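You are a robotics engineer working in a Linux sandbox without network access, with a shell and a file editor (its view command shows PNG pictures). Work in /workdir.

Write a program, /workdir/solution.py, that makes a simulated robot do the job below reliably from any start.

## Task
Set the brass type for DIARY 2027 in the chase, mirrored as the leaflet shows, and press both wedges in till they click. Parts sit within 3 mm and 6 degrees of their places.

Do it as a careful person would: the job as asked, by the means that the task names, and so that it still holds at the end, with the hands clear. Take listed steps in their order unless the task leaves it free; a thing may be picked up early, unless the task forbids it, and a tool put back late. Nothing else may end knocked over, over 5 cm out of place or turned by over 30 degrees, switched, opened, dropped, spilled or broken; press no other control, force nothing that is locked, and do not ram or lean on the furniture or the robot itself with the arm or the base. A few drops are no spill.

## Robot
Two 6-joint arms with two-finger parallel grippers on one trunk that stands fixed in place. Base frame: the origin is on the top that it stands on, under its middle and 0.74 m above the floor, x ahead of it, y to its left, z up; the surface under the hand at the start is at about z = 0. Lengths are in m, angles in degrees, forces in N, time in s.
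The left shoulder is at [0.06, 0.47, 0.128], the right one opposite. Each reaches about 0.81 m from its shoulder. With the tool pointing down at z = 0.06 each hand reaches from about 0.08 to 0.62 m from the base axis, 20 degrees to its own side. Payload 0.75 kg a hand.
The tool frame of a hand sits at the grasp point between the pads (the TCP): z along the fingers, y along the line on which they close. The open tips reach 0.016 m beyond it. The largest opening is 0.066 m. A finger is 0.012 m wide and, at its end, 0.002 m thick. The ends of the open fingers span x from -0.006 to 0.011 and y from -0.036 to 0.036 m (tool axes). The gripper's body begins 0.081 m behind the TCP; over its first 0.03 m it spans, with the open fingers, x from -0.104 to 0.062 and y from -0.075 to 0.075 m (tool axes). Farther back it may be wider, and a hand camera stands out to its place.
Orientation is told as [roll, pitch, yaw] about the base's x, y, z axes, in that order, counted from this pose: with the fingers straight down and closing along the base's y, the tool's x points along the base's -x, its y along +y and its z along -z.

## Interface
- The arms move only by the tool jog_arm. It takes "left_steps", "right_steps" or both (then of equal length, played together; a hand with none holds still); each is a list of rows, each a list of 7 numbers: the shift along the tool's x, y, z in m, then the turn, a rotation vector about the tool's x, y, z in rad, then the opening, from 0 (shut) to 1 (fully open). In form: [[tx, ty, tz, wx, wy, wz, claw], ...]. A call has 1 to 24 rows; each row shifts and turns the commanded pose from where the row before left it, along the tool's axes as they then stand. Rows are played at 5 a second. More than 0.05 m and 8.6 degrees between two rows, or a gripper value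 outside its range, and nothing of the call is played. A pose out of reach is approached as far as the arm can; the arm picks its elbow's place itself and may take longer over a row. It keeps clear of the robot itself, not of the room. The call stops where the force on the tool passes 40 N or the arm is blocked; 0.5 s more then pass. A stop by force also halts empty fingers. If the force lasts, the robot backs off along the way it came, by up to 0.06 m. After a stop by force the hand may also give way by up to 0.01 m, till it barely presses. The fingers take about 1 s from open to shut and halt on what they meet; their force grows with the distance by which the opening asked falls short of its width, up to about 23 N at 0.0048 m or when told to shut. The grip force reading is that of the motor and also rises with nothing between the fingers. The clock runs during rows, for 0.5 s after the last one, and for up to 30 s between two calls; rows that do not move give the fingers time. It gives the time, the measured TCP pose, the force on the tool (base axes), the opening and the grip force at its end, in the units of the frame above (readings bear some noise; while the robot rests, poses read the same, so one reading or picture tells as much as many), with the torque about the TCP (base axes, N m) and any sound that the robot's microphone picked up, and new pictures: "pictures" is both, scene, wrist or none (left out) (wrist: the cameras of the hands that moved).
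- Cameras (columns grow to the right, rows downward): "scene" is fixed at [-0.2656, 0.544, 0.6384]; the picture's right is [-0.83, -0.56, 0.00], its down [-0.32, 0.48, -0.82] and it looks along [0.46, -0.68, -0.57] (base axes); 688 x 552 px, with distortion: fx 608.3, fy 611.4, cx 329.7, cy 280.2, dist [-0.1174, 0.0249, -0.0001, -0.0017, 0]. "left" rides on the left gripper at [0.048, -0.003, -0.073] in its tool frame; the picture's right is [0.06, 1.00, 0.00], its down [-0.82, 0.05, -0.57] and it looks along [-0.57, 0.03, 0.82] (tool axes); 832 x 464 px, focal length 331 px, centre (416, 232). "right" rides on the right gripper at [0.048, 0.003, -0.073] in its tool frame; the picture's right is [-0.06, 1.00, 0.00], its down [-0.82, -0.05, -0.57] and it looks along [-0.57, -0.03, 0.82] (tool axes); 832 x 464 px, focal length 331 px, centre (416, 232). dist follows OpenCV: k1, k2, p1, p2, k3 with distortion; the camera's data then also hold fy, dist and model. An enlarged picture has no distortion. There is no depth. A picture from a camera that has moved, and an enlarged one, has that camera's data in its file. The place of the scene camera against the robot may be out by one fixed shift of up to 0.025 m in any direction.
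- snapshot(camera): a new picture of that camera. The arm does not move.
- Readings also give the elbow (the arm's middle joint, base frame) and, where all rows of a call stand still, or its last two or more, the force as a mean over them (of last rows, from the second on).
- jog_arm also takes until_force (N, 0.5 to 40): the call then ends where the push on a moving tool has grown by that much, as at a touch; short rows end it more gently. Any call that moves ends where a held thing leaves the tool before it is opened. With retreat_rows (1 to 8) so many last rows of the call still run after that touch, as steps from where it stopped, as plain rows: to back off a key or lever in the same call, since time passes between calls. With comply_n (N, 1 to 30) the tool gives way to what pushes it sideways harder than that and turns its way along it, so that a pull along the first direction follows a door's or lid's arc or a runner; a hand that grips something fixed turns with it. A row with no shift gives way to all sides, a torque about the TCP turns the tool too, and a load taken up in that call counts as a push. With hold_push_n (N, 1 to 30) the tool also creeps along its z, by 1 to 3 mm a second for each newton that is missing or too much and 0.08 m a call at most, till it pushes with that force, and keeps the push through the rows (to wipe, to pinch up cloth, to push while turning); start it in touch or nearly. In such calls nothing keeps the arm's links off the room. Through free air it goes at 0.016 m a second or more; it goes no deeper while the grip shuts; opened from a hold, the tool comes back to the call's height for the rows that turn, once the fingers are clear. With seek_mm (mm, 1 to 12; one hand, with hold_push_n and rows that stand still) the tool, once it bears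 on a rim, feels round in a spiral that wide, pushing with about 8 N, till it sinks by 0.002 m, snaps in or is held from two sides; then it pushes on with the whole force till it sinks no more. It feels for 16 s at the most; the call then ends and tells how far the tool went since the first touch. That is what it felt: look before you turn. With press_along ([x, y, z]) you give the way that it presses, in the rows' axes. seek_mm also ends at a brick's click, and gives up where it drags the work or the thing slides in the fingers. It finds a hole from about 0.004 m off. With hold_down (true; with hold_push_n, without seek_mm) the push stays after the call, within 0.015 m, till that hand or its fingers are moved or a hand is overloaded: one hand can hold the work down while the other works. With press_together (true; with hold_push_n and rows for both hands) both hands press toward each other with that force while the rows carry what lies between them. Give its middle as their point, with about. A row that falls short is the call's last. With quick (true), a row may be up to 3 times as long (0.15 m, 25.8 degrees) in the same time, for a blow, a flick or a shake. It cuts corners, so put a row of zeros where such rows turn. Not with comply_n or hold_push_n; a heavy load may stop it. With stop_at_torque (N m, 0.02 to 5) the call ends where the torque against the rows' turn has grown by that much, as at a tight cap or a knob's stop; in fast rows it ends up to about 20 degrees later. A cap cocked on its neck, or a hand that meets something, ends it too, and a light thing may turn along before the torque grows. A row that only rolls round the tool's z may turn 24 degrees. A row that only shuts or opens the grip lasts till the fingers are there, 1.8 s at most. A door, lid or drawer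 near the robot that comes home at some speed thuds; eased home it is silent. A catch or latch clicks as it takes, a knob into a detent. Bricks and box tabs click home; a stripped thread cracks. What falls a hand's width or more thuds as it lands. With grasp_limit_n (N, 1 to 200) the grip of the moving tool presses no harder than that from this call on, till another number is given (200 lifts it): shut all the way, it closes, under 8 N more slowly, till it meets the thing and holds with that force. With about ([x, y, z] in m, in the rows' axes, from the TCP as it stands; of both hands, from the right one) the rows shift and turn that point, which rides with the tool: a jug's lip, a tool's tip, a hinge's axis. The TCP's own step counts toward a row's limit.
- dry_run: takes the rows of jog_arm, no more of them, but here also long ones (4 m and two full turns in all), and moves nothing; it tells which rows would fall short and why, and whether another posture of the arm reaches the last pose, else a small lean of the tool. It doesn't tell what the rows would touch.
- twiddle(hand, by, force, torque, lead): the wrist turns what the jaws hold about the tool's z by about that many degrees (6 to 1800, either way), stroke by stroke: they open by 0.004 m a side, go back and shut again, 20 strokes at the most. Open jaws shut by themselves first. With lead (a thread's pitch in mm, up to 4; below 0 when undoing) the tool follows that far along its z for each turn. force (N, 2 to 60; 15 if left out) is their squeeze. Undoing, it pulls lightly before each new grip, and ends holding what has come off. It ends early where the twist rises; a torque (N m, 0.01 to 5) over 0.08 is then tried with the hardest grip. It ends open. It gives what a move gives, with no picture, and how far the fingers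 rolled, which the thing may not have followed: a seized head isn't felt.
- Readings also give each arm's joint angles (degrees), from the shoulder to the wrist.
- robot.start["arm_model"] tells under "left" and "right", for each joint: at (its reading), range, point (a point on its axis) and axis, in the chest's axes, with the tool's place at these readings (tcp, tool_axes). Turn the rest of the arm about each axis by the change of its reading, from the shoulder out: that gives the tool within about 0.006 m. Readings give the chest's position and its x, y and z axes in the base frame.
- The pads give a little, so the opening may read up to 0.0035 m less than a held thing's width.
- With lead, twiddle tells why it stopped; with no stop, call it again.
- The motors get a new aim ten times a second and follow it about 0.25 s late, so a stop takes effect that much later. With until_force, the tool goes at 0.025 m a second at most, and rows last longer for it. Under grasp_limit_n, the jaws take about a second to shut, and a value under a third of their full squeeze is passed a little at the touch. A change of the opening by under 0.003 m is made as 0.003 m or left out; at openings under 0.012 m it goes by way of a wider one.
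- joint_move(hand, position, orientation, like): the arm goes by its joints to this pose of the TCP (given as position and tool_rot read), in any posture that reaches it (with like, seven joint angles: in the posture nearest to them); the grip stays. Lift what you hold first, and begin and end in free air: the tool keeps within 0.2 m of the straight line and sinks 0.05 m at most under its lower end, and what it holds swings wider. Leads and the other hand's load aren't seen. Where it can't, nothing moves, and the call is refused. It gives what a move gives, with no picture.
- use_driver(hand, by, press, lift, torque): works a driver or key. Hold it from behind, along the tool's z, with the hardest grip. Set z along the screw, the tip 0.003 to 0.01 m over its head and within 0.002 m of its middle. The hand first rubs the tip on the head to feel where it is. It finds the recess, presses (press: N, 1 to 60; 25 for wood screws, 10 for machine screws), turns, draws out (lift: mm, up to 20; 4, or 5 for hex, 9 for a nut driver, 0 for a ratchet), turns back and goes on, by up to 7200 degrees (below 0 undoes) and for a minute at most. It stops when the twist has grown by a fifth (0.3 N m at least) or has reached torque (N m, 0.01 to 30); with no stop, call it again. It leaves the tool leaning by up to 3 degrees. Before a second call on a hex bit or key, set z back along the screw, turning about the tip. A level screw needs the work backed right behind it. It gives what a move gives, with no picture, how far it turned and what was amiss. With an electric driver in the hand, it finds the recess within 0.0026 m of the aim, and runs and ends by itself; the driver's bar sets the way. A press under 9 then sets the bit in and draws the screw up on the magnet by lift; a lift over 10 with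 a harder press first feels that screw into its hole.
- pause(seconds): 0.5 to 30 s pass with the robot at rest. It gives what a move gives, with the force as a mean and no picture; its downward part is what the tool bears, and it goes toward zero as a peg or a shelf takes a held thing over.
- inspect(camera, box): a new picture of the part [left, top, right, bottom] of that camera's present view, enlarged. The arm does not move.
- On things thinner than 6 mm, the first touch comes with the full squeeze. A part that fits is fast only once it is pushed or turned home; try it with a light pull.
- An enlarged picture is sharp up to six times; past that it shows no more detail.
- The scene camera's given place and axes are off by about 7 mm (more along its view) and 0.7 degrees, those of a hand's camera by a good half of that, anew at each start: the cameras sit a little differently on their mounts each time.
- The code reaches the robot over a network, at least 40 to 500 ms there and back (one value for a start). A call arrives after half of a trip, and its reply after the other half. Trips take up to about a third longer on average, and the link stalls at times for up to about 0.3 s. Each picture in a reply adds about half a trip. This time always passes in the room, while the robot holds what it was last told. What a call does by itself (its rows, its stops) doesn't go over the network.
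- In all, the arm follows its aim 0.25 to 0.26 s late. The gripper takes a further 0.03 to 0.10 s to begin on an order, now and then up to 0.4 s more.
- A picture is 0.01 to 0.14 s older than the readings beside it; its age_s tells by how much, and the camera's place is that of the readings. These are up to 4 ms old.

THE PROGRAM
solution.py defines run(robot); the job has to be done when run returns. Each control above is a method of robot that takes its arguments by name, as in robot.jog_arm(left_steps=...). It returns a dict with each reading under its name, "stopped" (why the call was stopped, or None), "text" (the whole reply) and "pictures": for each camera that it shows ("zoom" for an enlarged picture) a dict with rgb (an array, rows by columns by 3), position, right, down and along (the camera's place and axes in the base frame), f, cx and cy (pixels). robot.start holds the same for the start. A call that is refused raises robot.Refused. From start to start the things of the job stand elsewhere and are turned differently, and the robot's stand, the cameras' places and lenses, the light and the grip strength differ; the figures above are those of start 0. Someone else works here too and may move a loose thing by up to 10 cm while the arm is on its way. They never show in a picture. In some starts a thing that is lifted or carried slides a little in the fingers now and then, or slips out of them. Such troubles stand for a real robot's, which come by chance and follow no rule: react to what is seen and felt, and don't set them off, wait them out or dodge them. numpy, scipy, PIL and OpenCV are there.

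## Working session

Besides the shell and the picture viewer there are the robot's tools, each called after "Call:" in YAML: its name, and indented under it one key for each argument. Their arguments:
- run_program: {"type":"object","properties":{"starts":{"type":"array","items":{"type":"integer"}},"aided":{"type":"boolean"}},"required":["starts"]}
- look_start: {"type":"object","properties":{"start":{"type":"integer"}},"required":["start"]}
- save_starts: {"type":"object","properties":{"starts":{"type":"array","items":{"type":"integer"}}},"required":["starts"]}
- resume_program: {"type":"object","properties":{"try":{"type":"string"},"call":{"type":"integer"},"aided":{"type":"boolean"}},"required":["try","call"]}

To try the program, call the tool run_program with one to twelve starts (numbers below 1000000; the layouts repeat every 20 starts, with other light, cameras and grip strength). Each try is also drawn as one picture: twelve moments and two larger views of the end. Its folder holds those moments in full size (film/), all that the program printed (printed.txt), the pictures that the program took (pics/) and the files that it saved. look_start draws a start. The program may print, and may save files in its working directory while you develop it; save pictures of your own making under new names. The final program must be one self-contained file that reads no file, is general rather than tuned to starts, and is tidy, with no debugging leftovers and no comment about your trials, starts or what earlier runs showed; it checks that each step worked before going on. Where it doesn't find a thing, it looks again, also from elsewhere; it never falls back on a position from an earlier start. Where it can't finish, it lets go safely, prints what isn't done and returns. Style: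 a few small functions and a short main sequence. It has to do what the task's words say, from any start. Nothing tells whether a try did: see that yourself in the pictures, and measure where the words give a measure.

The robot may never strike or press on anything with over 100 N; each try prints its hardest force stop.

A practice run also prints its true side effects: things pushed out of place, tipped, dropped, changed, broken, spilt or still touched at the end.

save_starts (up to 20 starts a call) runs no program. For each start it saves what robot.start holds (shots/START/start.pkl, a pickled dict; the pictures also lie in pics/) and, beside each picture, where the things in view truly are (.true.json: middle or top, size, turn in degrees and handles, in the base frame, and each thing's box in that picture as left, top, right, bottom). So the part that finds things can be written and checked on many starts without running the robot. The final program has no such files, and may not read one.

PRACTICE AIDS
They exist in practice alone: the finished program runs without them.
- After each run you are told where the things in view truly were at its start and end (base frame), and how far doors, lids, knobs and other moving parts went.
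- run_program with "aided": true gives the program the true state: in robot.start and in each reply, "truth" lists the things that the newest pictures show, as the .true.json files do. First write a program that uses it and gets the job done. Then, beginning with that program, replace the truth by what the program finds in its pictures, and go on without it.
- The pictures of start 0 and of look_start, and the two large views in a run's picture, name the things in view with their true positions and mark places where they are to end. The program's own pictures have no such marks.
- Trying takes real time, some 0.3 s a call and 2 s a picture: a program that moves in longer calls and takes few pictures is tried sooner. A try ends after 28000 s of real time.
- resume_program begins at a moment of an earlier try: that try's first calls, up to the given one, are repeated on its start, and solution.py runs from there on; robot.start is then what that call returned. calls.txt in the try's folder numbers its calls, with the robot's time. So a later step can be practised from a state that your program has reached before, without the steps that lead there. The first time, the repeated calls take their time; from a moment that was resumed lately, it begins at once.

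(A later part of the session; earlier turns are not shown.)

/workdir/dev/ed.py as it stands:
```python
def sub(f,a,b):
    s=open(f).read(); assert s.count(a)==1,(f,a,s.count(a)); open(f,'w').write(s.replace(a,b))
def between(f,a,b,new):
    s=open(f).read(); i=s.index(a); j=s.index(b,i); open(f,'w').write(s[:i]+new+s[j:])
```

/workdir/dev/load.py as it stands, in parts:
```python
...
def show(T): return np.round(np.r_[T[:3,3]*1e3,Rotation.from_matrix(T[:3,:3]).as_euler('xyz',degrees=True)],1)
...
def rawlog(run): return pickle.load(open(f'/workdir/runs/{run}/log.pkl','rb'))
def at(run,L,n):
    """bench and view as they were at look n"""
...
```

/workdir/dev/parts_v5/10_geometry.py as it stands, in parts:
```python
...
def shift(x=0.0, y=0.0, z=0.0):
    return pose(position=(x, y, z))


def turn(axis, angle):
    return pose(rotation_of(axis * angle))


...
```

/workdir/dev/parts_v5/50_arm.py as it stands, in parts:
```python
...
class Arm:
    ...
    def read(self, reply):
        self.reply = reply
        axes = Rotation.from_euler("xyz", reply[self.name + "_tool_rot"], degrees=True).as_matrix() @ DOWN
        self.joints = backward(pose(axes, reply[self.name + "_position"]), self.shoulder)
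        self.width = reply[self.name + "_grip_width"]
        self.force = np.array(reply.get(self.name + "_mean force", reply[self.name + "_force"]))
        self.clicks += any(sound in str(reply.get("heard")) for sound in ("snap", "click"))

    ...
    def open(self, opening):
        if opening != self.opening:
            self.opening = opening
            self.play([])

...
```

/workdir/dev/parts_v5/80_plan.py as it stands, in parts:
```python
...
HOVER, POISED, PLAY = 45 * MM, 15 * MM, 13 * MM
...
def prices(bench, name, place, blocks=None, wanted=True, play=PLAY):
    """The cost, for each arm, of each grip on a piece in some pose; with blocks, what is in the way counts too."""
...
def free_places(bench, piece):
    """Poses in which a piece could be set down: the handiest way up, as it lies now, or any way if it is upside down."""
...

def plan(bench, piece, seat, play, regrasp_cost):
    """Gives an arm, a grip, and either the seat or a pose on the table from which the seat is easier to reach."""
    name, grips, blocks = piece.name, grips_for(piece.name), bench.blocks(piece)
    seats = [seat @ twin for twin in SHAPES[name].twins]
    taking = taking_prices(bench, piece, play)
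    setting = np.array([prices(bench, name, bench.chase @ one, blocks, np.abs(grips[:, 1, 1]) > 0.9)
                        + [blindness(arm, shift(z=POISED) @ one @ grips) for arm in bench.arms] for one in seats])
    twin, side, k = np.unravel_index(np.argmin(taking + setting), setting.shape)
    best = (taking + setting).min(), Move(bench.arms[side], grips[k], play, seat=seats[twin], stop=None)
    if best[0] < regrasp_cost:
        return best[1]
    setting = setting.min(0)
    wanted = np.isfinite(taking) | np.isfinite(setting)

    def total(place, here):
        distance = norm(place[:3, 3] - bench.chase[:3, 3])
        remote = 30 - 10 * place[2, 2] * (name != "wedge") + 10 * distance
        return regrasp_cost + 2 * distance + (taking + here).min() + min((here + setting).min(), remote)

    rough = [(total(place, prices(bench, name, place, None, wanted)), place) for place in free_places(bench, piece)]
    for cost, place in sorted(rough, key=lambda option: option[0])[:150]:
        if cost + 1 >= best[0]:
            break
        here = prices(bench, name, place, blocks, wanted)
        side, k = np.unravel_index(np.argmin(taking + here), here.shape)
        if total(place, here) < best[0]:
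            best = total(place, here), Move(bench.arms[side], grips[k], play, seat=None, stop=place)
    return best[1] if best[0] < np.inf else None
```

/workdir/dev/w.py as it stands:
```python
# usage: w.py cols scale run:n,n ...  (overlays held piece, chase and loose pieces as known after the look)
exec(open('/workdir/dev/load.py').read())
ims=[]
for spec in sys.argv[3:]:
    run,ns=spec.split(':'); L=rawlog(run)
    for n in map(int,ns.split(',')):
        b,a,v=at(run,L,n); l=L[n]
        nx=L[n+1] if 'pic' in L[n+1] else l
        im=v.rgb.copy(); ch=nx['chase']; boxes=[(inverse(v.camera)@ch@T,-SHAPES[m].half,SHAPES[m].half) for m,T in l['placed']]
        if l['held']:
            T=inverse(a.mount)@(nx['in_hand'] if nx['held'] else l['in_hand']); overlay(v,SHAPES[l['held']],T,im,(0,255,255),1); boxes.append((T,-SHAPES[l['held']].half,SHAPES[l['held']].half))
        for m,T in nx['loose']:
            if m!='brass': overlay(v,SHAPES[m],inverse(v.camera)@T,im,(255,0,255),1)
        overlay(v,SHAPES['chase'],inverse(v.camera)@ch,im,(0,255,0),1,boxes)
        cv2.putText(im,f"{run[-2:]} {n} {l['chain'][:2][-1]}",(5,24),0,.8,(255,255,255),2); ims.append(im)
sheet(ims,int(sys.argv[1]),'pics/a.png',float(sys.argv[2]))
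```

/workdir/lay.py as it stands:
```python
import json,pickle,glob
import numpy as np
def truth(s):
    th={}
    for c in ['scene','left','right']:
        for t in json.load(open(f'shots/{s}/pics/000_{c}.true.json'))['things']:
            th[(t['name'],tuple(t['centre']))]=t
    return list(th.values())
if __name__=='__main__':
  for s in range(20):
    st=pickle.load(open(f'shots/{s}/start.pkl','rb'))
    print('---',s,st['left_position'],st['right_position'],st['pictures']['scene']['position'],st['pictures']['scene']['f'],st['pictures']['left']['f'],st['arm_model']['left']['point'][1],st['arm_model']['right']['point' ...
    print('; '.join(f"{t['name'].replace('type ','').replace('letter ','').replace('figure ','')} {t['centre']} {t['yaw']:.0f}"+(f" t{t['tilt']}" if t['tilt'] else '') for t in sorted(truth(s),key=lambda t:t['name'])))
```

```bash
cd /workdir && cat dev/t17.py; grep -n -v -E "^   (TEXT)" runs/024*70/notes.txt | awk '/DROP wedge/{c++} c>=1' | tail -150 | cut -c1-170 | head -110
```

```text
exec(open('/workdir/dev/load.py').read())
from lay import truth
import json
FOOT={0:(.4786,.014,5.7),1:(.4875,-.1,.9),2:(.512,.102,0),6:(.5695,-.008,-3.4),8:(.513,-.014,-4.6),10:(.4534,-.066,-4),12:(.5415,.116,-3.7),17:(.5146,-.034,4.3),18:(.542,-.032,-3.4)}
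def true_bench(k):
    b=Bench(FakeRobot(k)); b.unseen=[]; T=truth(k); b.leaflet=[]
    for t in T:
        c=np.array(t['centre']); R=turn(Z,t['yaw']*DEG); n=short(t)
        if 'chase' in t['name']: b.chase=shift(*c[:2])@R
        elif 'galley' in t['name']: b.trays.append(shift(*c[:2])@R)
        elif 'leaflet' in t['name']: b.leaflet=leaflet_blocks(shift(*c[:2])@turn(Z,(t['yaw']+90)*DEG)@shift(-.095))
        else: b.loose.append(piece_at(n,shift(*c)@R@(turn(Y,-90*DEG) if t['tilt']>60 else np.eye(4)),1))
    if k in FOOT: b.leaflet=leaflet_blocks(shift(*FOOT[k][:2])@turn(Z,FOOT[k][2]*DEG))
    if not b.leaflet:
        xs=[p.pose[0,3] for p in b.loose if abs(p.pose[1,3])<.15]; b.leaflet=leaflet_blocks(shift(max(max(xs)+.045,.46)),.15)
    return b
Arm.allowed=lambda *a:True
if __name__=='__main__':
  for k in map(int,sys.argv[1:]):
    b=true_bench(k); out=[]; t0=time.time()
    order=[(r,i) for r in (0,1) for i in range(5)]+[(0,5),(1,5)]
    for r,i in order:
        name=ROWS[r][i]; x=.0545-sum(2*SHAPES[n].half[0] for n in ROWS[r][:i])-SHAPES[name].half[0]
        seat=shift(x,.023*(1-2*r),.010+SHAPES[name].half[2])
        P=[p for p in b.loose if p.name==name]
        if not P: out.append(name+'?'); continue
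        p=P[0]; s=name+':'
        for hop in range(4):
            m=plan(b,p,seat,PLAY,(2.7,5,8,12)[hop])
            if not m: s+='FAIL'; break
            ln=lambda T:round(np.degrees(np.arccos(np.clip(-(T@m.grip)[2,2],-1,1))))
            s+=f"{m.arm.name[0]}{ln(p.pose)}"
            if m.stop is None:
                s+=f"/{ln(b.chase@m.seat)}" if ln(b.chase@m.seat)!=ln(p.pose) else ''; break
            s+=f">({m.stop[0,3]:.2f},{m.stop[1,3]:.2f})"; p.pose=m.stop
        b.loose=[q for q in b.loose if q is not p]; p.pose=seat; b.placed.append(p); out.append(s)
    print(k,' '.join(out),round(time.time()-t0),'s',flush=True)
775:   fished wedge [ 20.9 -22.7  37.5 179.9   0.1  -0. ] 0.054 0.0 [-0.  -0.7 -3.1 -0.1  0.4 -0.2]
776:   examine wedge 462 [18.7  7.8  5.4  3.4  3. ] [0.49 0.33 0.28 0.25 0.24] [ 324.8  -34.2    6.7 -174.4   89.8 -114.3]
777:wedge left [ 324.8  -34.2    6.7 -174.4   89.8 -114.3] seat [-0.41 -0.71 -0.57] 4418
778:   hover 463 0.57 [-0.4 -4.1 -0.4  0.1  0.6 -0. ]
779:   gripped 0.0238 [ 0.6  0.  -0.4  0.  -0.  -0. ]
780:   held 464 0.62 0.51 22 [ 0.4  0.1  0.2  0.1 -0.1 -0. ] 0.0238
781:   held 465 0.44 0.47 33 [ 0.   0.1 -0.1  0.  -0.2 -0.4] 0.0238
782:   chase 465 0.59 83 [ 0.41  1.78  0.39  0.02 -0.01 -0.14]
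783:   held 466 0.54 0.63 22 [ 0.2 -0.  -0.2 -0.   0.3  0.1] 0.0238
784:   chase 466 0.48 52 [-0.05 -0.35 -0.06 -0.01 -0.07 -0.14]
785:   held 467 0.53 0.6 33 [-0.1  0.  -0.1 -0.  -0.8 -0.2] 0.0238
786:   chase 467 0.54 34 [-0.26  0.24 -0.47  0.02  0.05 -0.11]
787:   error [ 3.47  0.45  6.31  0.2  -0.24 -0.14]
788:   held 468 0.38 0.61 22 [ 1.7  0.1 -1.6  0.2  2.8  0. ] 0.0238
789:   chase 468 0.55 34 [ 0.39 -0.05 -0.12  0.01  0.04  0.21]
790:   error [ 1.5   0.83  6.23  0.38 -3.17  0.23]
791:   held 469 0.4 0.57 22 [ 1.5  0.1 -2.  -0.   1.   0.4] 0.0241
792:   chase 469 0.54 32 [-0.18 -0.47 -0.25  0.01 -0.03 -0.16]
793:   error [ 0.82  1.39  5.88  0.61 -1.38  0.13]
794:   lower -1 [4.  9.7] [ 1.1 -1.5 12.6 -8.8 -0.5  0.1] [-0.86  4.56 25.59]
795:   lower -1 [4.  8.2] [ 1.2 -1.3 12.3 -8.6 -0.5 -0.2] [-1.82  3.01 27.8 ]
796:   lower -1 [4.  6.7] [ 1.3 -1.2 12.2 -8.7 -0.6 -0.3] [-1.21  3.38 28.78]
797:   lower -1 [-2.   9.7] [ 1.3 -0.4 12.  -9.2 -0.3 -0.4] [-6.37  4.76 25.83]
799:TROUBLE the left arm did not get there: stopped in row 5 (left hand): the force on the tool passed its limit at 48 N (the readings are from after the stop); the comma
801:   held 470 0.01 0.2 21 [-1.6  0.  -1.   0.3  2.9 -0.7] 0.0238
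802:   chase 471 0.06 153 [ 0.98 -1.11  1.09  0.01  0.1   0.5 ]
803:   chase 473 0.48 118 [ 0.11  0.38 -0.03 -0.01  0.09 -0.17]
804:   odd 473 1.17
805:   chase 474 0.48 137 [ 0.15 -0.3   0.09 -0.07 -0.15  0.23]
806:   odd 474 1.09
808:   fished wedge [  3.5 -21.1  37.  179.9   0.1  -0. ] 0.054 0.0 [ 0.3 -1.7 -2.2  0.   0.2 -0. ]
809:   chase 475 0.43 139 [ 1.57 -0.39 -0.29  0.   -0.    0.16]
810:   odd 475 1.18
811:   chase 476 0.39 155 [-0.91 -1.19 -0.49 -0.18 -0.09  0.14]
812:   odd 476 1.24
813:   fished wedge [ 20.  -19.8  37.7 179.8   0.2  -0. ] 0.054 0.0 [-0.4 -0.9 -1.1  0.   0.3 -0.5]
814:   chase 477 0.43 135 [ 0.44  0.83  0.46  0.18  0.14 -0.11]
815:   odd 477 1.06
816:   chase 478 0.38 150 [-0.54 -0.74 -0.31 -0.21 -0.13 -0.01]
817:   odd 478 1.25
818:   fished wedge [ 18.9 -19.9  37.6 179.8   0.3  -0. ] 0.054 0.0 [ 0.5 -0.3 -0.9 -0.2 -0.1 -0.1]
819:   chase 479 0.41 90 [-0.92  0.95  0.53  0.24  0.14  0.05]
820:   odd 479 0.78
821:   chase 480 0.35 137 [ 0.36 -0.64 -0.51 -0.12 -0.06  0.16]
822:   odd 480 1.32
823:   fished wedge [ 18.4 -20.   37.5 179.9   0.2  -0. ] 0.054 0.0 [ 0.8 -0.9 -2.6 -0.1 -0.  -0.1]
824:   chase 481 0.44 113 [-0.53  0.56  0.54  0.1   0.06 -0.1 ]
825:   odd 481 0.79
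826:   chase 482 0.34 142 [ 0.62 -1.02 -0.41 -0.1  -0.09  0.05]
827:   odd 482 1.32
828:   fished wedge [ 18.4 -20.   37.4 179.9   0.1  -0. ] 0.054 0.0 [ 0.9 -0.8 -1.5 -0.3 -0.2  0.3]
829:   chase 483 0.45 113 [-0.59  0.94  0.5   0.09  0.08 -0.  ]
830:   odd 483 0.78
831:   chase 484 0.35 138 [ 0.47 -0.83 -0.25 -0.07 -0.06  0.08]
832:   odd 484 1.28
833:   fished wedge [ 17.9 -20.   37.2 179.9   0.1  -0. ] 0.054 0.0 [ 0.3 -0.4 -2.2 -0.2  0.1  0.5]
834:   examine wedge 488 [21.8  8.8  6.8  5.4 -1. ] [0.45 0.3  0.28 0.26 0.19] [ 334.7  -12.2    6.7 -130.4   89.8  -68.1]
835:wedge left [ 334.7  -12.2    6.7 -130.4   89.8  -68.1] seat [-0.33 -0.63 -0.71] 4817
836:   hover 489 0.63 [ 0.2 -4.9 -0.9  0.   0.8  0. ]
837:   gripped 0.0238 [ 0.1  0.   0.5  0.   0.  -0. ]
838:   held 490 0.48 0.49 35 [ 0.   0.1 -0.1  0.2 -0.2 -0.1] 0.0238
839:   held 491 0.51 0.54 36 [-0.2  0.   0.3  0.2 -0.4  0.1] 0.0238
840:   chase 491 0.51 100 [ 0.7   1.05  0.35 -0.1   0.19 -0.01]
841:   held 492 0.53 0.56 36 [-0.2 -0.   0.2  0.3 -0.1  0.2] 0.0238
842:   chase 492 0.57 68 [-0.11  0.26 -0.13  0.1  -0.14 -0.06]
843:   held 493 0.52 0.51 36 [-0.  -0.   0.1 -0.1  0.1 -0.1] 0.0238
844:   chase 493 0.52 57 [ 0.14 -0.15 -0.48  0.04  0.02 -0.05]
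845:   error [ 2.07  0.99  5.27  0.36 -0.69 -0.05]
846:   held 494 0.26 0.59 34 [ 1.8  0.1 -0.7  0.5  6.6 -0.7] 0.0238
847:   chase 494 0.51 54 [-0.11 -0.33 -0.14  0.03 -0.08 -0.01]
848:   error [ 0.89  1.    4.96  0.24 -6.68  1.9 ]
849:   held 495 0.06 0.35 26 [ 3.5  0.  -0.5 -0.3  5.6  0.6] 0.0241
850:   chase 495 0.45 33 [-0.2   0.5  -0.28 -0.06  0.08 -0.12]
851:   error [ -4.07  -1.63 -13.05  -1.01  -3.61   0.51]
852:   lower -1 [4.  9.7] [-5.8 -5.5  1.5 -9.4  1.4 -0.3] [-1.73  3.18  0.47]
853:   lower -1 [-2.   9.7] [-3.2 -2.6  1.5 -9.9  1.2 -0.6] [-5.28  5.07 12.03]
854:   lower -1 [-0.7  5. ] [-3.1 -2.7  0.8 -6.4  0.8 -0.3] [-0.28  0.86 11.32]
855:   lower -1 [0. 3.] [-3.3 -2.9 -0.8  0.   0.9 -0.3] [ 0.21  1.33 13.58]
856:   held 496 0.42 0.43 24 [-0.1 -0.  -0.  -0.3 -0.   0.4] 0.0238
857:   chase 496 0.54 25 [ 0.32 -0.03  0.14  0.05  0.03  0.1 ]
858:   held 497 0.45 0.4 24 [ 0.3 -0.1 -0.3 -0.1  0.  -0.1] 0.0238
859:   chase 497 0.45 65 [-0.28  0.    0.34 -0.05 -0.09  0.01]
860:   held 498 0.45 0.43 24 [ 0.3  0.1 -0.4  0.   0.1  0.2] 0.0238
861:   chase 498 0.51 36 [-0.16  0.38  0.1   0.07  0.03 -0.05]
862:   held 499 0.53 0.4 24 [ 0.1  0.2 -0.3  0.1  0.   0.2] 0.0238
863:   chase 499 0.54 32 [ 0.21 -0.24 -0.21  0.01  0.01  0.05]
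864:   error [-0.59 -0.19  0.2   0.27  0.05  0.12]
865:   lower -1 [4.  9.7] [-0.5 -0.3  8.  -8.8  0.2  0.1] [-1.44  2.05  0.72]
866:   lower -1 [-2.   9.7] [-0.5  3.7  6.2 -9.6  0.1  0.3] [-2.44  2.78  0.7 ]
867:   lower -1 [-0.7  5. ] [-0.9  2.7  3.9 -6.2  0.1  0.2] [ 3.08 -2.6  -1.03]
868:   lower -1 [0. 3.] [-0.8  0.   0.9  0.   0.2 -0.1] [ 2.32 -2.98 -1.56]
869:   held 500 0.28 0.41 23 [ 1.4  0.1 -2.3  0.1 -1.6  0.1] 0.0238
870:   chase 500 0.45 26 [ 0.26 -0.1   0.21  0.01  0.03 -0.06]
871:   chase 501 0.42 70 [ 0.09 -0.4   0.16 -0.06 -0.07  0.04]
872:   placed 501 wedge 0.39 [-9.7  0.5  3.8  1.8 18.4  0.7]
873:   chase 502 0.52 89 [-0.49  0.15  0.15 -0.12  0.01  0.01]
874:   placed 502 wedge 0.31 [-9.2  2.3  2.2  8.7 21.1  2.9]
875:TROUBLE the wedge does not sit in its place 5143 5028
876:   chase 503 0.41 141 [-0.92  0.55 -0.46  0.17  0.05 -0.37]
877:wedge left [209.6  18.9  25.    9.8  20.5 -98.5] seat [ 0.19  0.15 -0.97] 5153
878:   hover 504 0.39 [-2.   1.5  5.7  1.7  1.6 -0.6]
879:   gripped 0.0238 [-0.3  0.  -1.1  0.  -0.   0. ]
880:   held 505 0.18 0.37 39 [ -0.4  -0.   -0.3   0.2 -14.7  -0.1] 0.0238
881:   held 506 0.33 0.35 39 [ 0.   0.  -0.1  0.1 -0.1  0.1] 0.0238
882:   chase 506 0.48 68 [ 0.81 -0.28 -0.07 -0.05  0.09  0.23]
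883:   held 507 0.37 0.39 39 [-0.  -0.   0.   0.1 -0.   0. ] 0.0238
884:   chase 507 0.37 52 [ 0.03 -0.02  0.01 -0.   -0.1  -0.21]
885:   held 508 0.23 0.48 49 [ 0.3  0.1 -3.2 -0.1  6.9  0.2] 0.0238
886:   chase 508 0.33 42 [-0.16  0.36  0.75  0.11  0.04  0.26]
887:   error [-0.27  1.51  3.71  0.36  6.53 -1.39]
```

```bash
cd /workdir && python dev/w.py 2 0.9 024_start70:467,474,497,502 && cp pics/a.png pics/b.png && python dev/w.py 2 0.9 024_start74:214,215,228,229
```

```text
(no output)
```

View /workdir/pics/b.png

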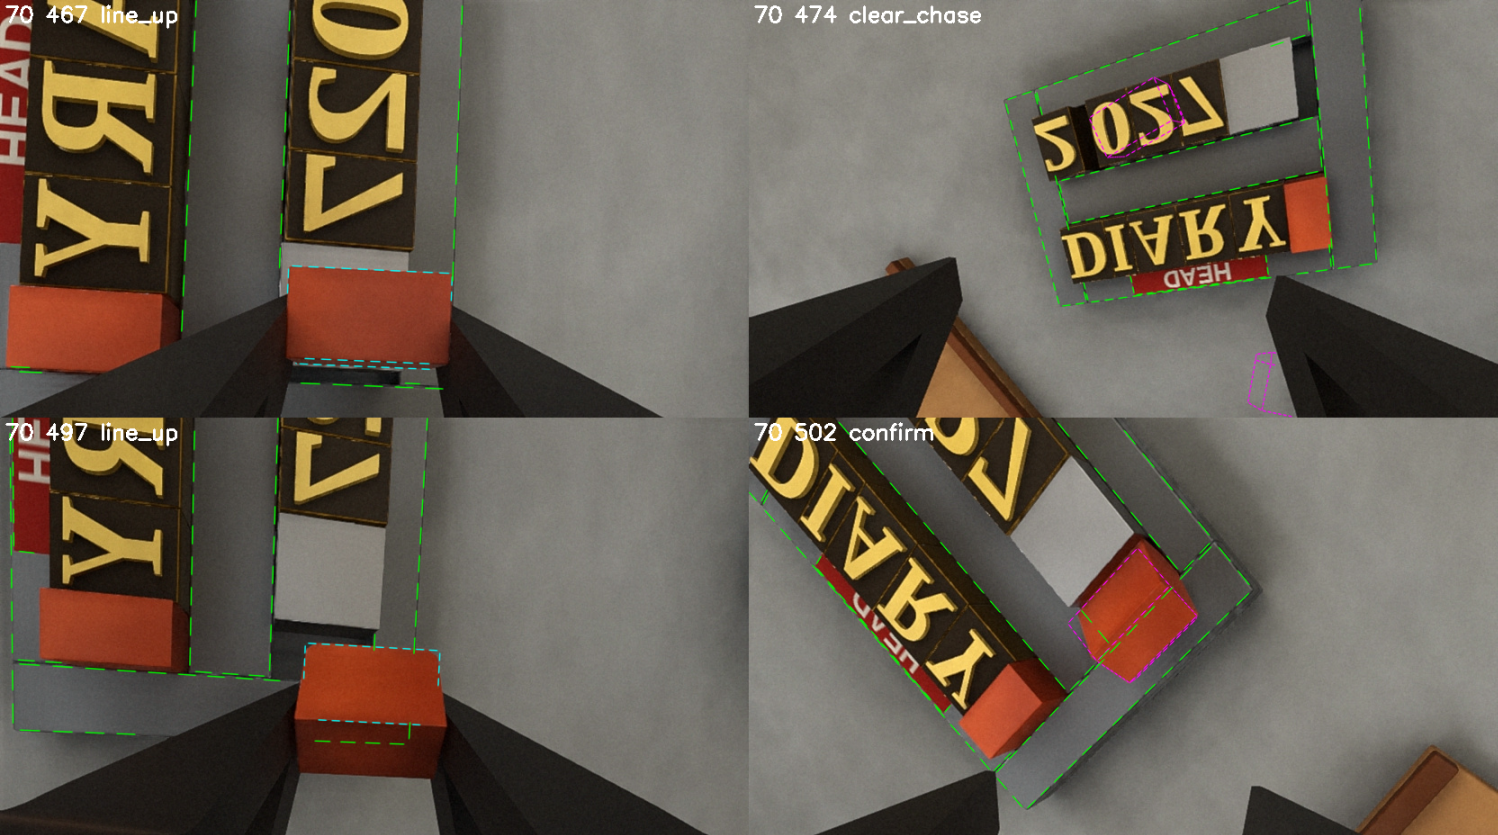

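View /workdir/pics/a.png

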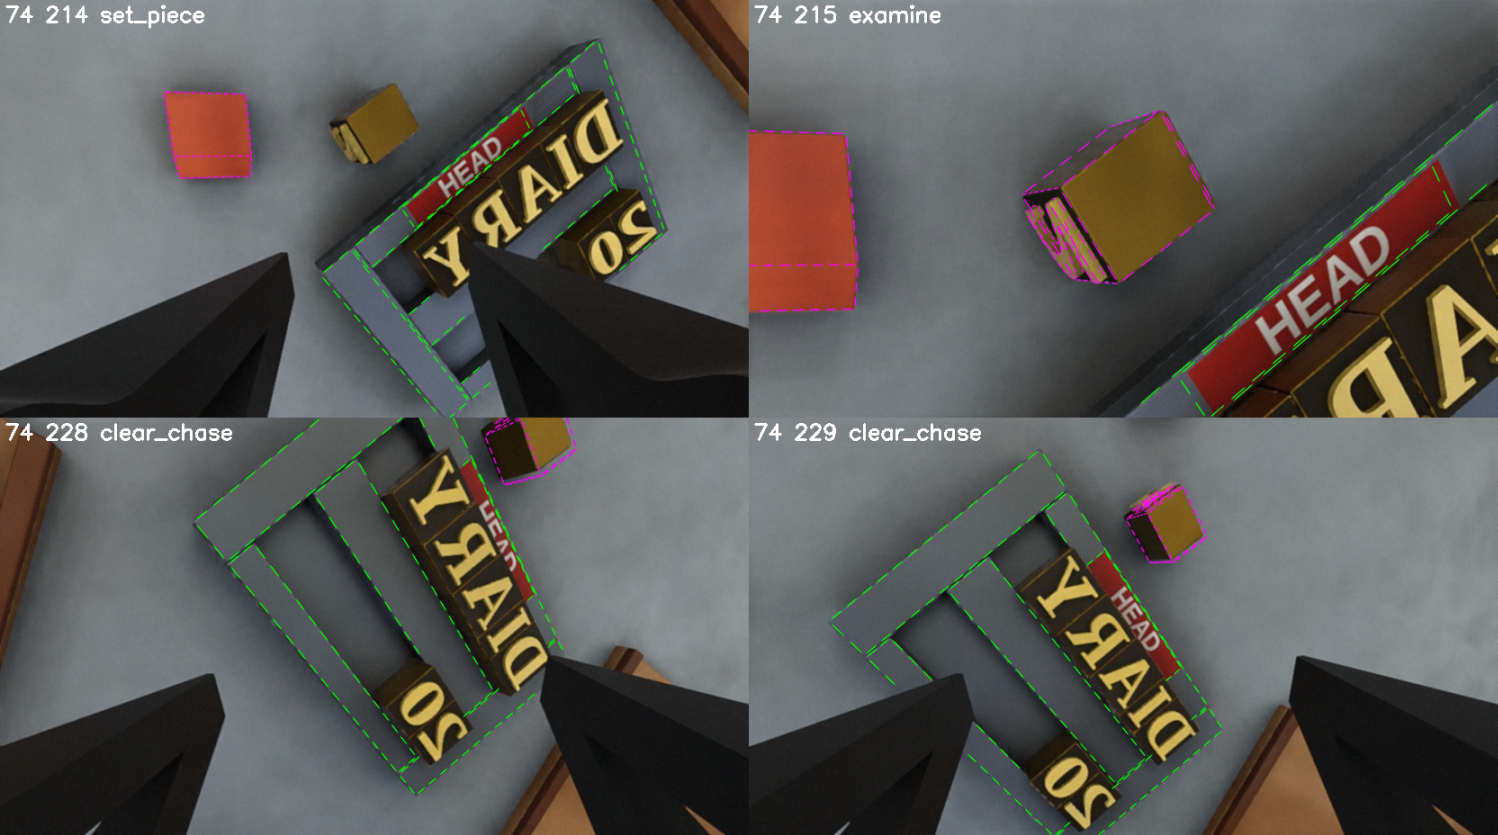

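```bash
cd /workdir && cat > /tmp/e1.py <<'EOF'
exec(open('/workdir/dev/ed.py').read())
f='parts/80_plan.py'
between(f,"    setting = setting.min(0)\n    wanted","        side, k = np.unravel_index(np.argmin(taking + here)",'''    places = free_places(bench, piece)
    rough = np.array([prices(bench, name, place) for place in places])
    onward = cost_to_go(setting.min(0), rough)

    def total(place, here):
        return regrasp_cost + 2 * norm(place[:3, 3] - bench.chase[:3, 3]) + (taking + here).min() + (here + onward).min()

    for cost, place, here in sorted(zip(map(total, places, rough), places, rough), key=lambda option: option[0])[:150]:
        if cost + 1 >= best[0]:
            break
        here = prices(bench, name, place, blocks, np.isfinite(taking) | (here + onward < (here + onward).min() + 25))
''')
sub(f,'''def plan(bench''','''def cost_to_go(setting, stops):
    """For each arm and grip, the cost of reaching the seat with it: at once, or by up to two more stops."""
    for _ in range(2):
        setting = np.minimum(setting, (20 + stops + (stops + setting).min((1, 2), keepdims=True)).min(0))
    return setting


def plan(bench''')
EOF
python /tmp/e1.py; sed -n 92,130p parts/80_plan.py
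cat > dev/t42.py <<'EOF'
exec(open('/workdir/dev/t17.py').read().split("if __name__")[0])
run='024_start74'; L=rawlog(run); b,a,v=at(run,L,216)
p=[p for p in b.loose if p.name=='2'][0]
for q in b.placed: q.short=0
seat=shift(.0545-.018*2-.009,-.023,.0215)
for T in (p.pose, shift(.22,-.06,.0115)@turn(Z,2.6)@turn(X,np.pi), shift(.4,-.3,.0115)@turn(Z,1)@turn(X,np.pi), shift(.35,.25,.0125)@turn(Z,-1)@turn(X,np.pi/2), shift(.15,.3,.009)@turn(Z,2)@turn(Y,np.pi/2)):
    p.pose=T; print('from',show(T))
    for hop in range(4):
        t0=time.time(); m=plan(b,p,seat,PLAY,(2.7,5,8,12)[hop])
        if not m: print('FAIL'); break
        ln=lambda T:round(np.degrees(np.arccos(np.clip(-(T@m.grip)[2,2],-1,1))))
        print('  ',m.arm.name,ln(p.pose),'seat' if m.stop is None else (show(m.stop),ln(m.stop)),round(time.time()-t0,1))
        if m.stop is None: break
        p.pose=m.stop
EOF
python dev/t42.py
```

```text
def cost_to_go(setting, stops):
    """For each arm and grip, the cost of reaching the seat with it: at once, or by up to two more stops."""
    for _ in range(2):
        setting = np.minimum(setting, (20 + stops + (stops + setting).min((1, 2), keepdims=True)).min(0))
    return setting


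def plan(bench, piece, seat, play, regrasp_cost):
    """Gives an arm, a grip, and either the seat or a pose on the table from which the seat is easier to reach."""
    name, grips, blocks = piece.name, grips_for(piece.name), bench.blocks(piece)
    seats = [seat @ twin for twin in SHAPES[name].twins]
    taking = taking_prices(bench, piece, play)
    setting = np.array([prices(bench, name, bench.chase @ one, blocks, np.abs(grips[:, 1, 1]) > 0.9)
                        + [blindness(arm, shift(z=POISED) @ one @ grips) for arm in bench.arms] for one in seats])
    twin, side, k = np.unravel_index(np.argmin(taking + setting), setting.shape)
    best = (taking + setting).min(), Move(bench.arms[side], grips[k], play, seat=seats[twin], stop=None)
    if best[0] < regrasp_cost:
        return best[1]
    places = free_places(bench, piece)
    rough = np.array([prices(bench, name, place) for place in places])
    onward = cost_to_go(setting.min(0), rough)

    def total(place, here):
        return regrasp_cost + 2 * norm(place[:3, 3] - bench.chase[:3, 3]) + (taking + here).min() + (here + onward).min()

    for cost, place, here in sorted(zip(map(total, places, rough), places, rough), key=lambda option: option[0])[:150]:
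        if cost + 1 >= best[0]:
            break
        here = prices(bench, name, place, blocks, np.isfinite(taking) | (here + onward < (here + onward).min() + 25))
        side, k = np.unravel_index(np.argmin(taking + here), here.shape)
        if total(place, here) < best[0]:
            best = total(place, here), Move(bench.arms[side], grips[k], play, seat=None, stop=place)
    return best[1] if best[0] < np.inf else None
from [224.1 -60.6  12.7 -89.8   0.2 150.6]
   right 0 (array([225. , -60. ,  12.5, -90. ,   0. ,  90. ]), 0) 1.3
   right 45 (array([225. , -60. ,  11.5,   0. ,   0. , -60. ]), 45) 1.7
   right 0 seat 0.3
from [220.  -60.   11.5 180.    0.  149. ]
   left 50 (array([300.,  90.,  17.,  30., -90.,   0.]), 40) 4.9
   left 50 seat 0.9
from [ 400.  -300.    11.5  180.     0.    57.3]
   right 35 (array([425., -60.,   9., -90., -90.,   0.]), 55) 3.1
   left 50 seat 0.8
from [350.  250.   12.5  90.    0.  -57.3]
   left 5 (array([225. , -10. ,  12.5,  90. ,   0. , -90. ]), 5) 1.3
   right 40 (array([ 400. , -310. ,   19.5,    0. ,    0. ,   60. ]), 50) 1.6
   right 0 seat 0.2
from [ 150.   300.     9.  -114.6   90.     0. ]
   left 5 (array([ 225.,  -10.,    9., -180.,   90.,    0.]), 5) 1.4
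   right 40 (array([ 400. , -310. ,   19.5,    0. ,    0. ,  -30. ]), 50) 1.8
   right 0 seat 0.2
```

```bash
cd /workdir && nproc && (seq 0 19 | xargs -P 4 -n 5 python dev/t17.py | sort -n)
```

```text
2
0 D:l0 I:l0 A:l0 R:l0 Y:l0 2:r0 0:l0 2:r0 7:r0 quad:r0 wedge:l40/50 wedge:r45 13 s
1 D:l5 I:l0 A:l0 R:l0 Y:l0 2:r0 0:r0 2:r25 7:r0 quad:r0 wedge:l45 wedge:l0>(0.32,-0.01)r50/40 16 s
2 D:l5 I:l0 A:l0 R:l5 Y:l0 2:l5 0:l0 2:l20 7:l5 quad:l5 wedge:l0>(0.35,0.17)l45 wedge:l40/50 15 s
3 D:l5 I:l0 A:l0 R? Y:l5 2:r5 0:r0 2:r0 7:r0 quad:r5 wedge:l0>(0.12,0.09)r50/40 wedge:l0>(0.12,0.09)r50/40 28 s
4 D:l0 I:l0 A:l0 R:l0 Y:l0 2:r0 0:r0 2:l0 7:l0 quad:l0 wedge:l0>(0.25,-0.01)r45 wedge:r45 13 s
5 D:r0 I:l0 A:l0 R:r15>(0.20,0.02)l0 Y:l5 2:r0 0:r0 2:r0 7:r0 quad:r0 wedge:r45 wedge:r0>(0.20,0.02)l40/50 16 s
6 D:l20 I:l40/50 A:l0 R:l0 Y:l0 2:r10 0:r5>(0.22,0.02)l0 2:l5 7:l0 quad:r25 wedge:l40/50 wedge:l55/35 14 s
7 D:r5 I:r0 A:r5 R:r0 Y:l5 2:r0 0:r5 2:r20>(0.12,-0.08)r5 7:r0 quad:r0 wedge:l50/40 wedge:r0>(0.30,-0.08)l55/35 19 s
8 D:l15>(0.15,0.17)l0 I:l45 A:l0 R:l0 Y:l0 2:r10 0:r5 2:l0 7:r0 quad:r0 wedge:l45 wedge:l40/50 17 s
9 D:l10 I:r0 A:l5 R:r0 Y:l0 2:r10 0:r0 2:r0 7:l5 quad:r0 wedge:l40/50 wedge:r40/50 12 s
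10 D:l5 I:l5 A:l0 R:l0 Y:r0 2:r0 0:r0 2:r0 7:l0 quad:r0 wedge:r0>(0.12,-0.08)r40/50 wedge:r15>(0.32,-0.03)r55/35 27 s
11 D:l0 I:l5 A:l0 R:l0 Y:l0 2:l0 0:l0 2:r5 7:r0 quad:r5 wedge:l45 wedge:r0>(0.25,-0.03)l45 14 s
12 D:l5 I:l5 A:l5 R:l0 Y:l0 2:r5 0:r5 2:r0 7:r0 quad:r0 wedge:r45 wedge:l0>(0.32,0.09)r45 15 s
13 D:l0 I:l0 A:r0 R:l0 Y:l0 2:r0 0:r0 2:l0 7:r0 quad:r0 wedge:l0>(0.17,0.12)r40/50 wedge:r40/50 20 s
14 D:r0 I:l5 A:l5 R:l10 Y:r15 2:r0 0:r0 2:r0 7:r0 quad:r0 wedge:l40/50 wedge:l40/50 7 s
15 D:l0 I:l0 A:r0 R:l0 Y:l0 2:r0 0:r0 2:r0 7:r0 quad:r0 wedge:r5>(0.12,-0.08)r40/50 wedge:r0>(0.12,-0.08)r40/50 24 s
16 D:l0 I:l0 A:l0 R:l0 Y:l0 2:r20 0:l0 2:l5 7:r30 quad:l15 wedge:FAIL wedge:l40/50 14 s
17 D:l10 I:l5 A:l5 R:r0 Y:l5 2:r0 0:r0 2:r10 7:r5 quad:r0 wedge:r10>(0.32,-0.06)l45 wedge:l45 20 s
18 D:l0 I:l0 A:l0 R:l0 Y:l0 2:l5 0:r0 2:l0 7:r0 quad:r0 wedge:l45 wedge:r45 12 s
19 D:l0 I:l0 A:l10 R:l0 Y:l5 2:r0 0:r0 2:r0 7:l0 quad:r15 wedge:r0>(0.20,-0.06)l40/50 wedge:l0>(0.15,0.04)l40/50 15 s
```

```bash
cd /workdir && cat > dev/t43.py <<'EOF'
import re,glob,numpy as np
for run in sorted(glob.glob('runs/02[0-4]_*')):
    try: lines=open(run+'/notes.txt').read().splitlines()
    except: continue
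    out=[]
    for a,b in zip(lines,lines[1:]):
        if a.startswith('   error') and b.startswith('   lower'):
            e=np.array(re.findall(r'-?\d+\.?\d*',a),float); out.append(e)
    out=np.array(out)
    if len(out): print(run,len(out),np.round(np.abs(out).max(0),1),np.round(np.sort(out[:,2])[-3:],1))
EOF
python dev/t43.py
```

```text
runs/021_start56 9 [0.8 1.  1.3 0.3 0.3 0.3] [0.4 0.4 0.9]
runs/021_start57 13 [0.8 0.7 1.3 0.4 0.3 0.3] [0.4 0.8 1. ]
runs/021_start62 14 [1.  1.  1.  0.6 0.3 0.6] [0.1 0.6 0.7]
runs/021_start63 15 [1.2 0.8 1.1 0.6 0.6 0.4] [0.6 0.8 0.8]
runs/021_start64 12 [1.  1.2 1.7 0.6 0.5 0.2] [1.  1.  1.2]
runs/021_start65 15 [1.3 1.4 1.2 0.6 0.3 0.4] [0.9 1.  1.2]
runs/021_start66 19 [1.1 0.9 1.6 0.3 0.2 0.5] [1.1 1.2 1.5]
runs/021_start67 13 [1.1 1.  1.3 0.4 0.7 0.2] [0.3 0.6 1. ]
runs/021_start68 15 [0.8 0.7 0.8 0.3 0.4 0.4] [0.6 0.6 0.8]
runs/021_start70 13 [0.9 0.8 1.6 0.5 0.4 0.4] [0.6 1.  1.6]
runs/021_start80 13 [1.1 1.4 1.7 0.4 0.5 0.6] [0.5 1.2 1.4]
runs/021_start81 13 [1.2 0.9 1.3 1.  0.7 0.4] [0.6 0.9 1.1]
runs/022_start56 12 [1.  0.9 1.2 0.3 0.2 0.3] [0.4 0.8 1.2]
runs/022_start65 3 [0.8 0.7 0.9 0.2 0.5 0.2] [-0.9 -0.4  0.8]
runs/022_start66 6 [0.9 0.8 0.8 0.4 0.2 0.2] [0.5 0.5 0.8]
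runs/022_start68 1 [0.4 0.1 0.4 0.3 0.1 0.1] [-0.4]
runs/022_start70 1 [0.5 0.3 0.9 0.1 0.  0. ] [-0.9]
runs/023_start65 12 [1.1 0.8 1.4 0.3 0.2 0.5] [0.6 0.9 1.4]
runs/023_start66 11 [1.1 1.1 1.7 0.4 0.4 0.3] [0.6 0.8 1.7]
runs/023_start67 12 [0.8 0.7 1.  0.6 0.6 0.6] [0.3 0.5 1. ]
runs/023_start68 13 [0.8 1.  0.6 0.4 0.2 0.6] [0.3 0.4 0.6]
runs/023_start70 4 [0.6 1.1 1.2 0.2 0.3 0.3] [-0.1  0.9  1.2]
runs/024_start66 12 [0.6 1.  1.4 0.4 0.3 0.4] [0.8 1.  1.3]
runs/024_start70 20 [ 4.1  1.6 13.   1.   3.6  0.5] [5.9 6.1 6.2]
runs/024_start72 12 [0.8 1.  1.4 0.4 0.3 0.5] [0.4 0.5 0.8]
runs/024_start73 13 [1.  1.  1.3 0.5 0.3 0.5] [0.7 1.1 1.2]
runs/024_start74 7 [0.5 0.9 1.  0.4 0.2 0.3] [-0.5  0.4  1. ]
```

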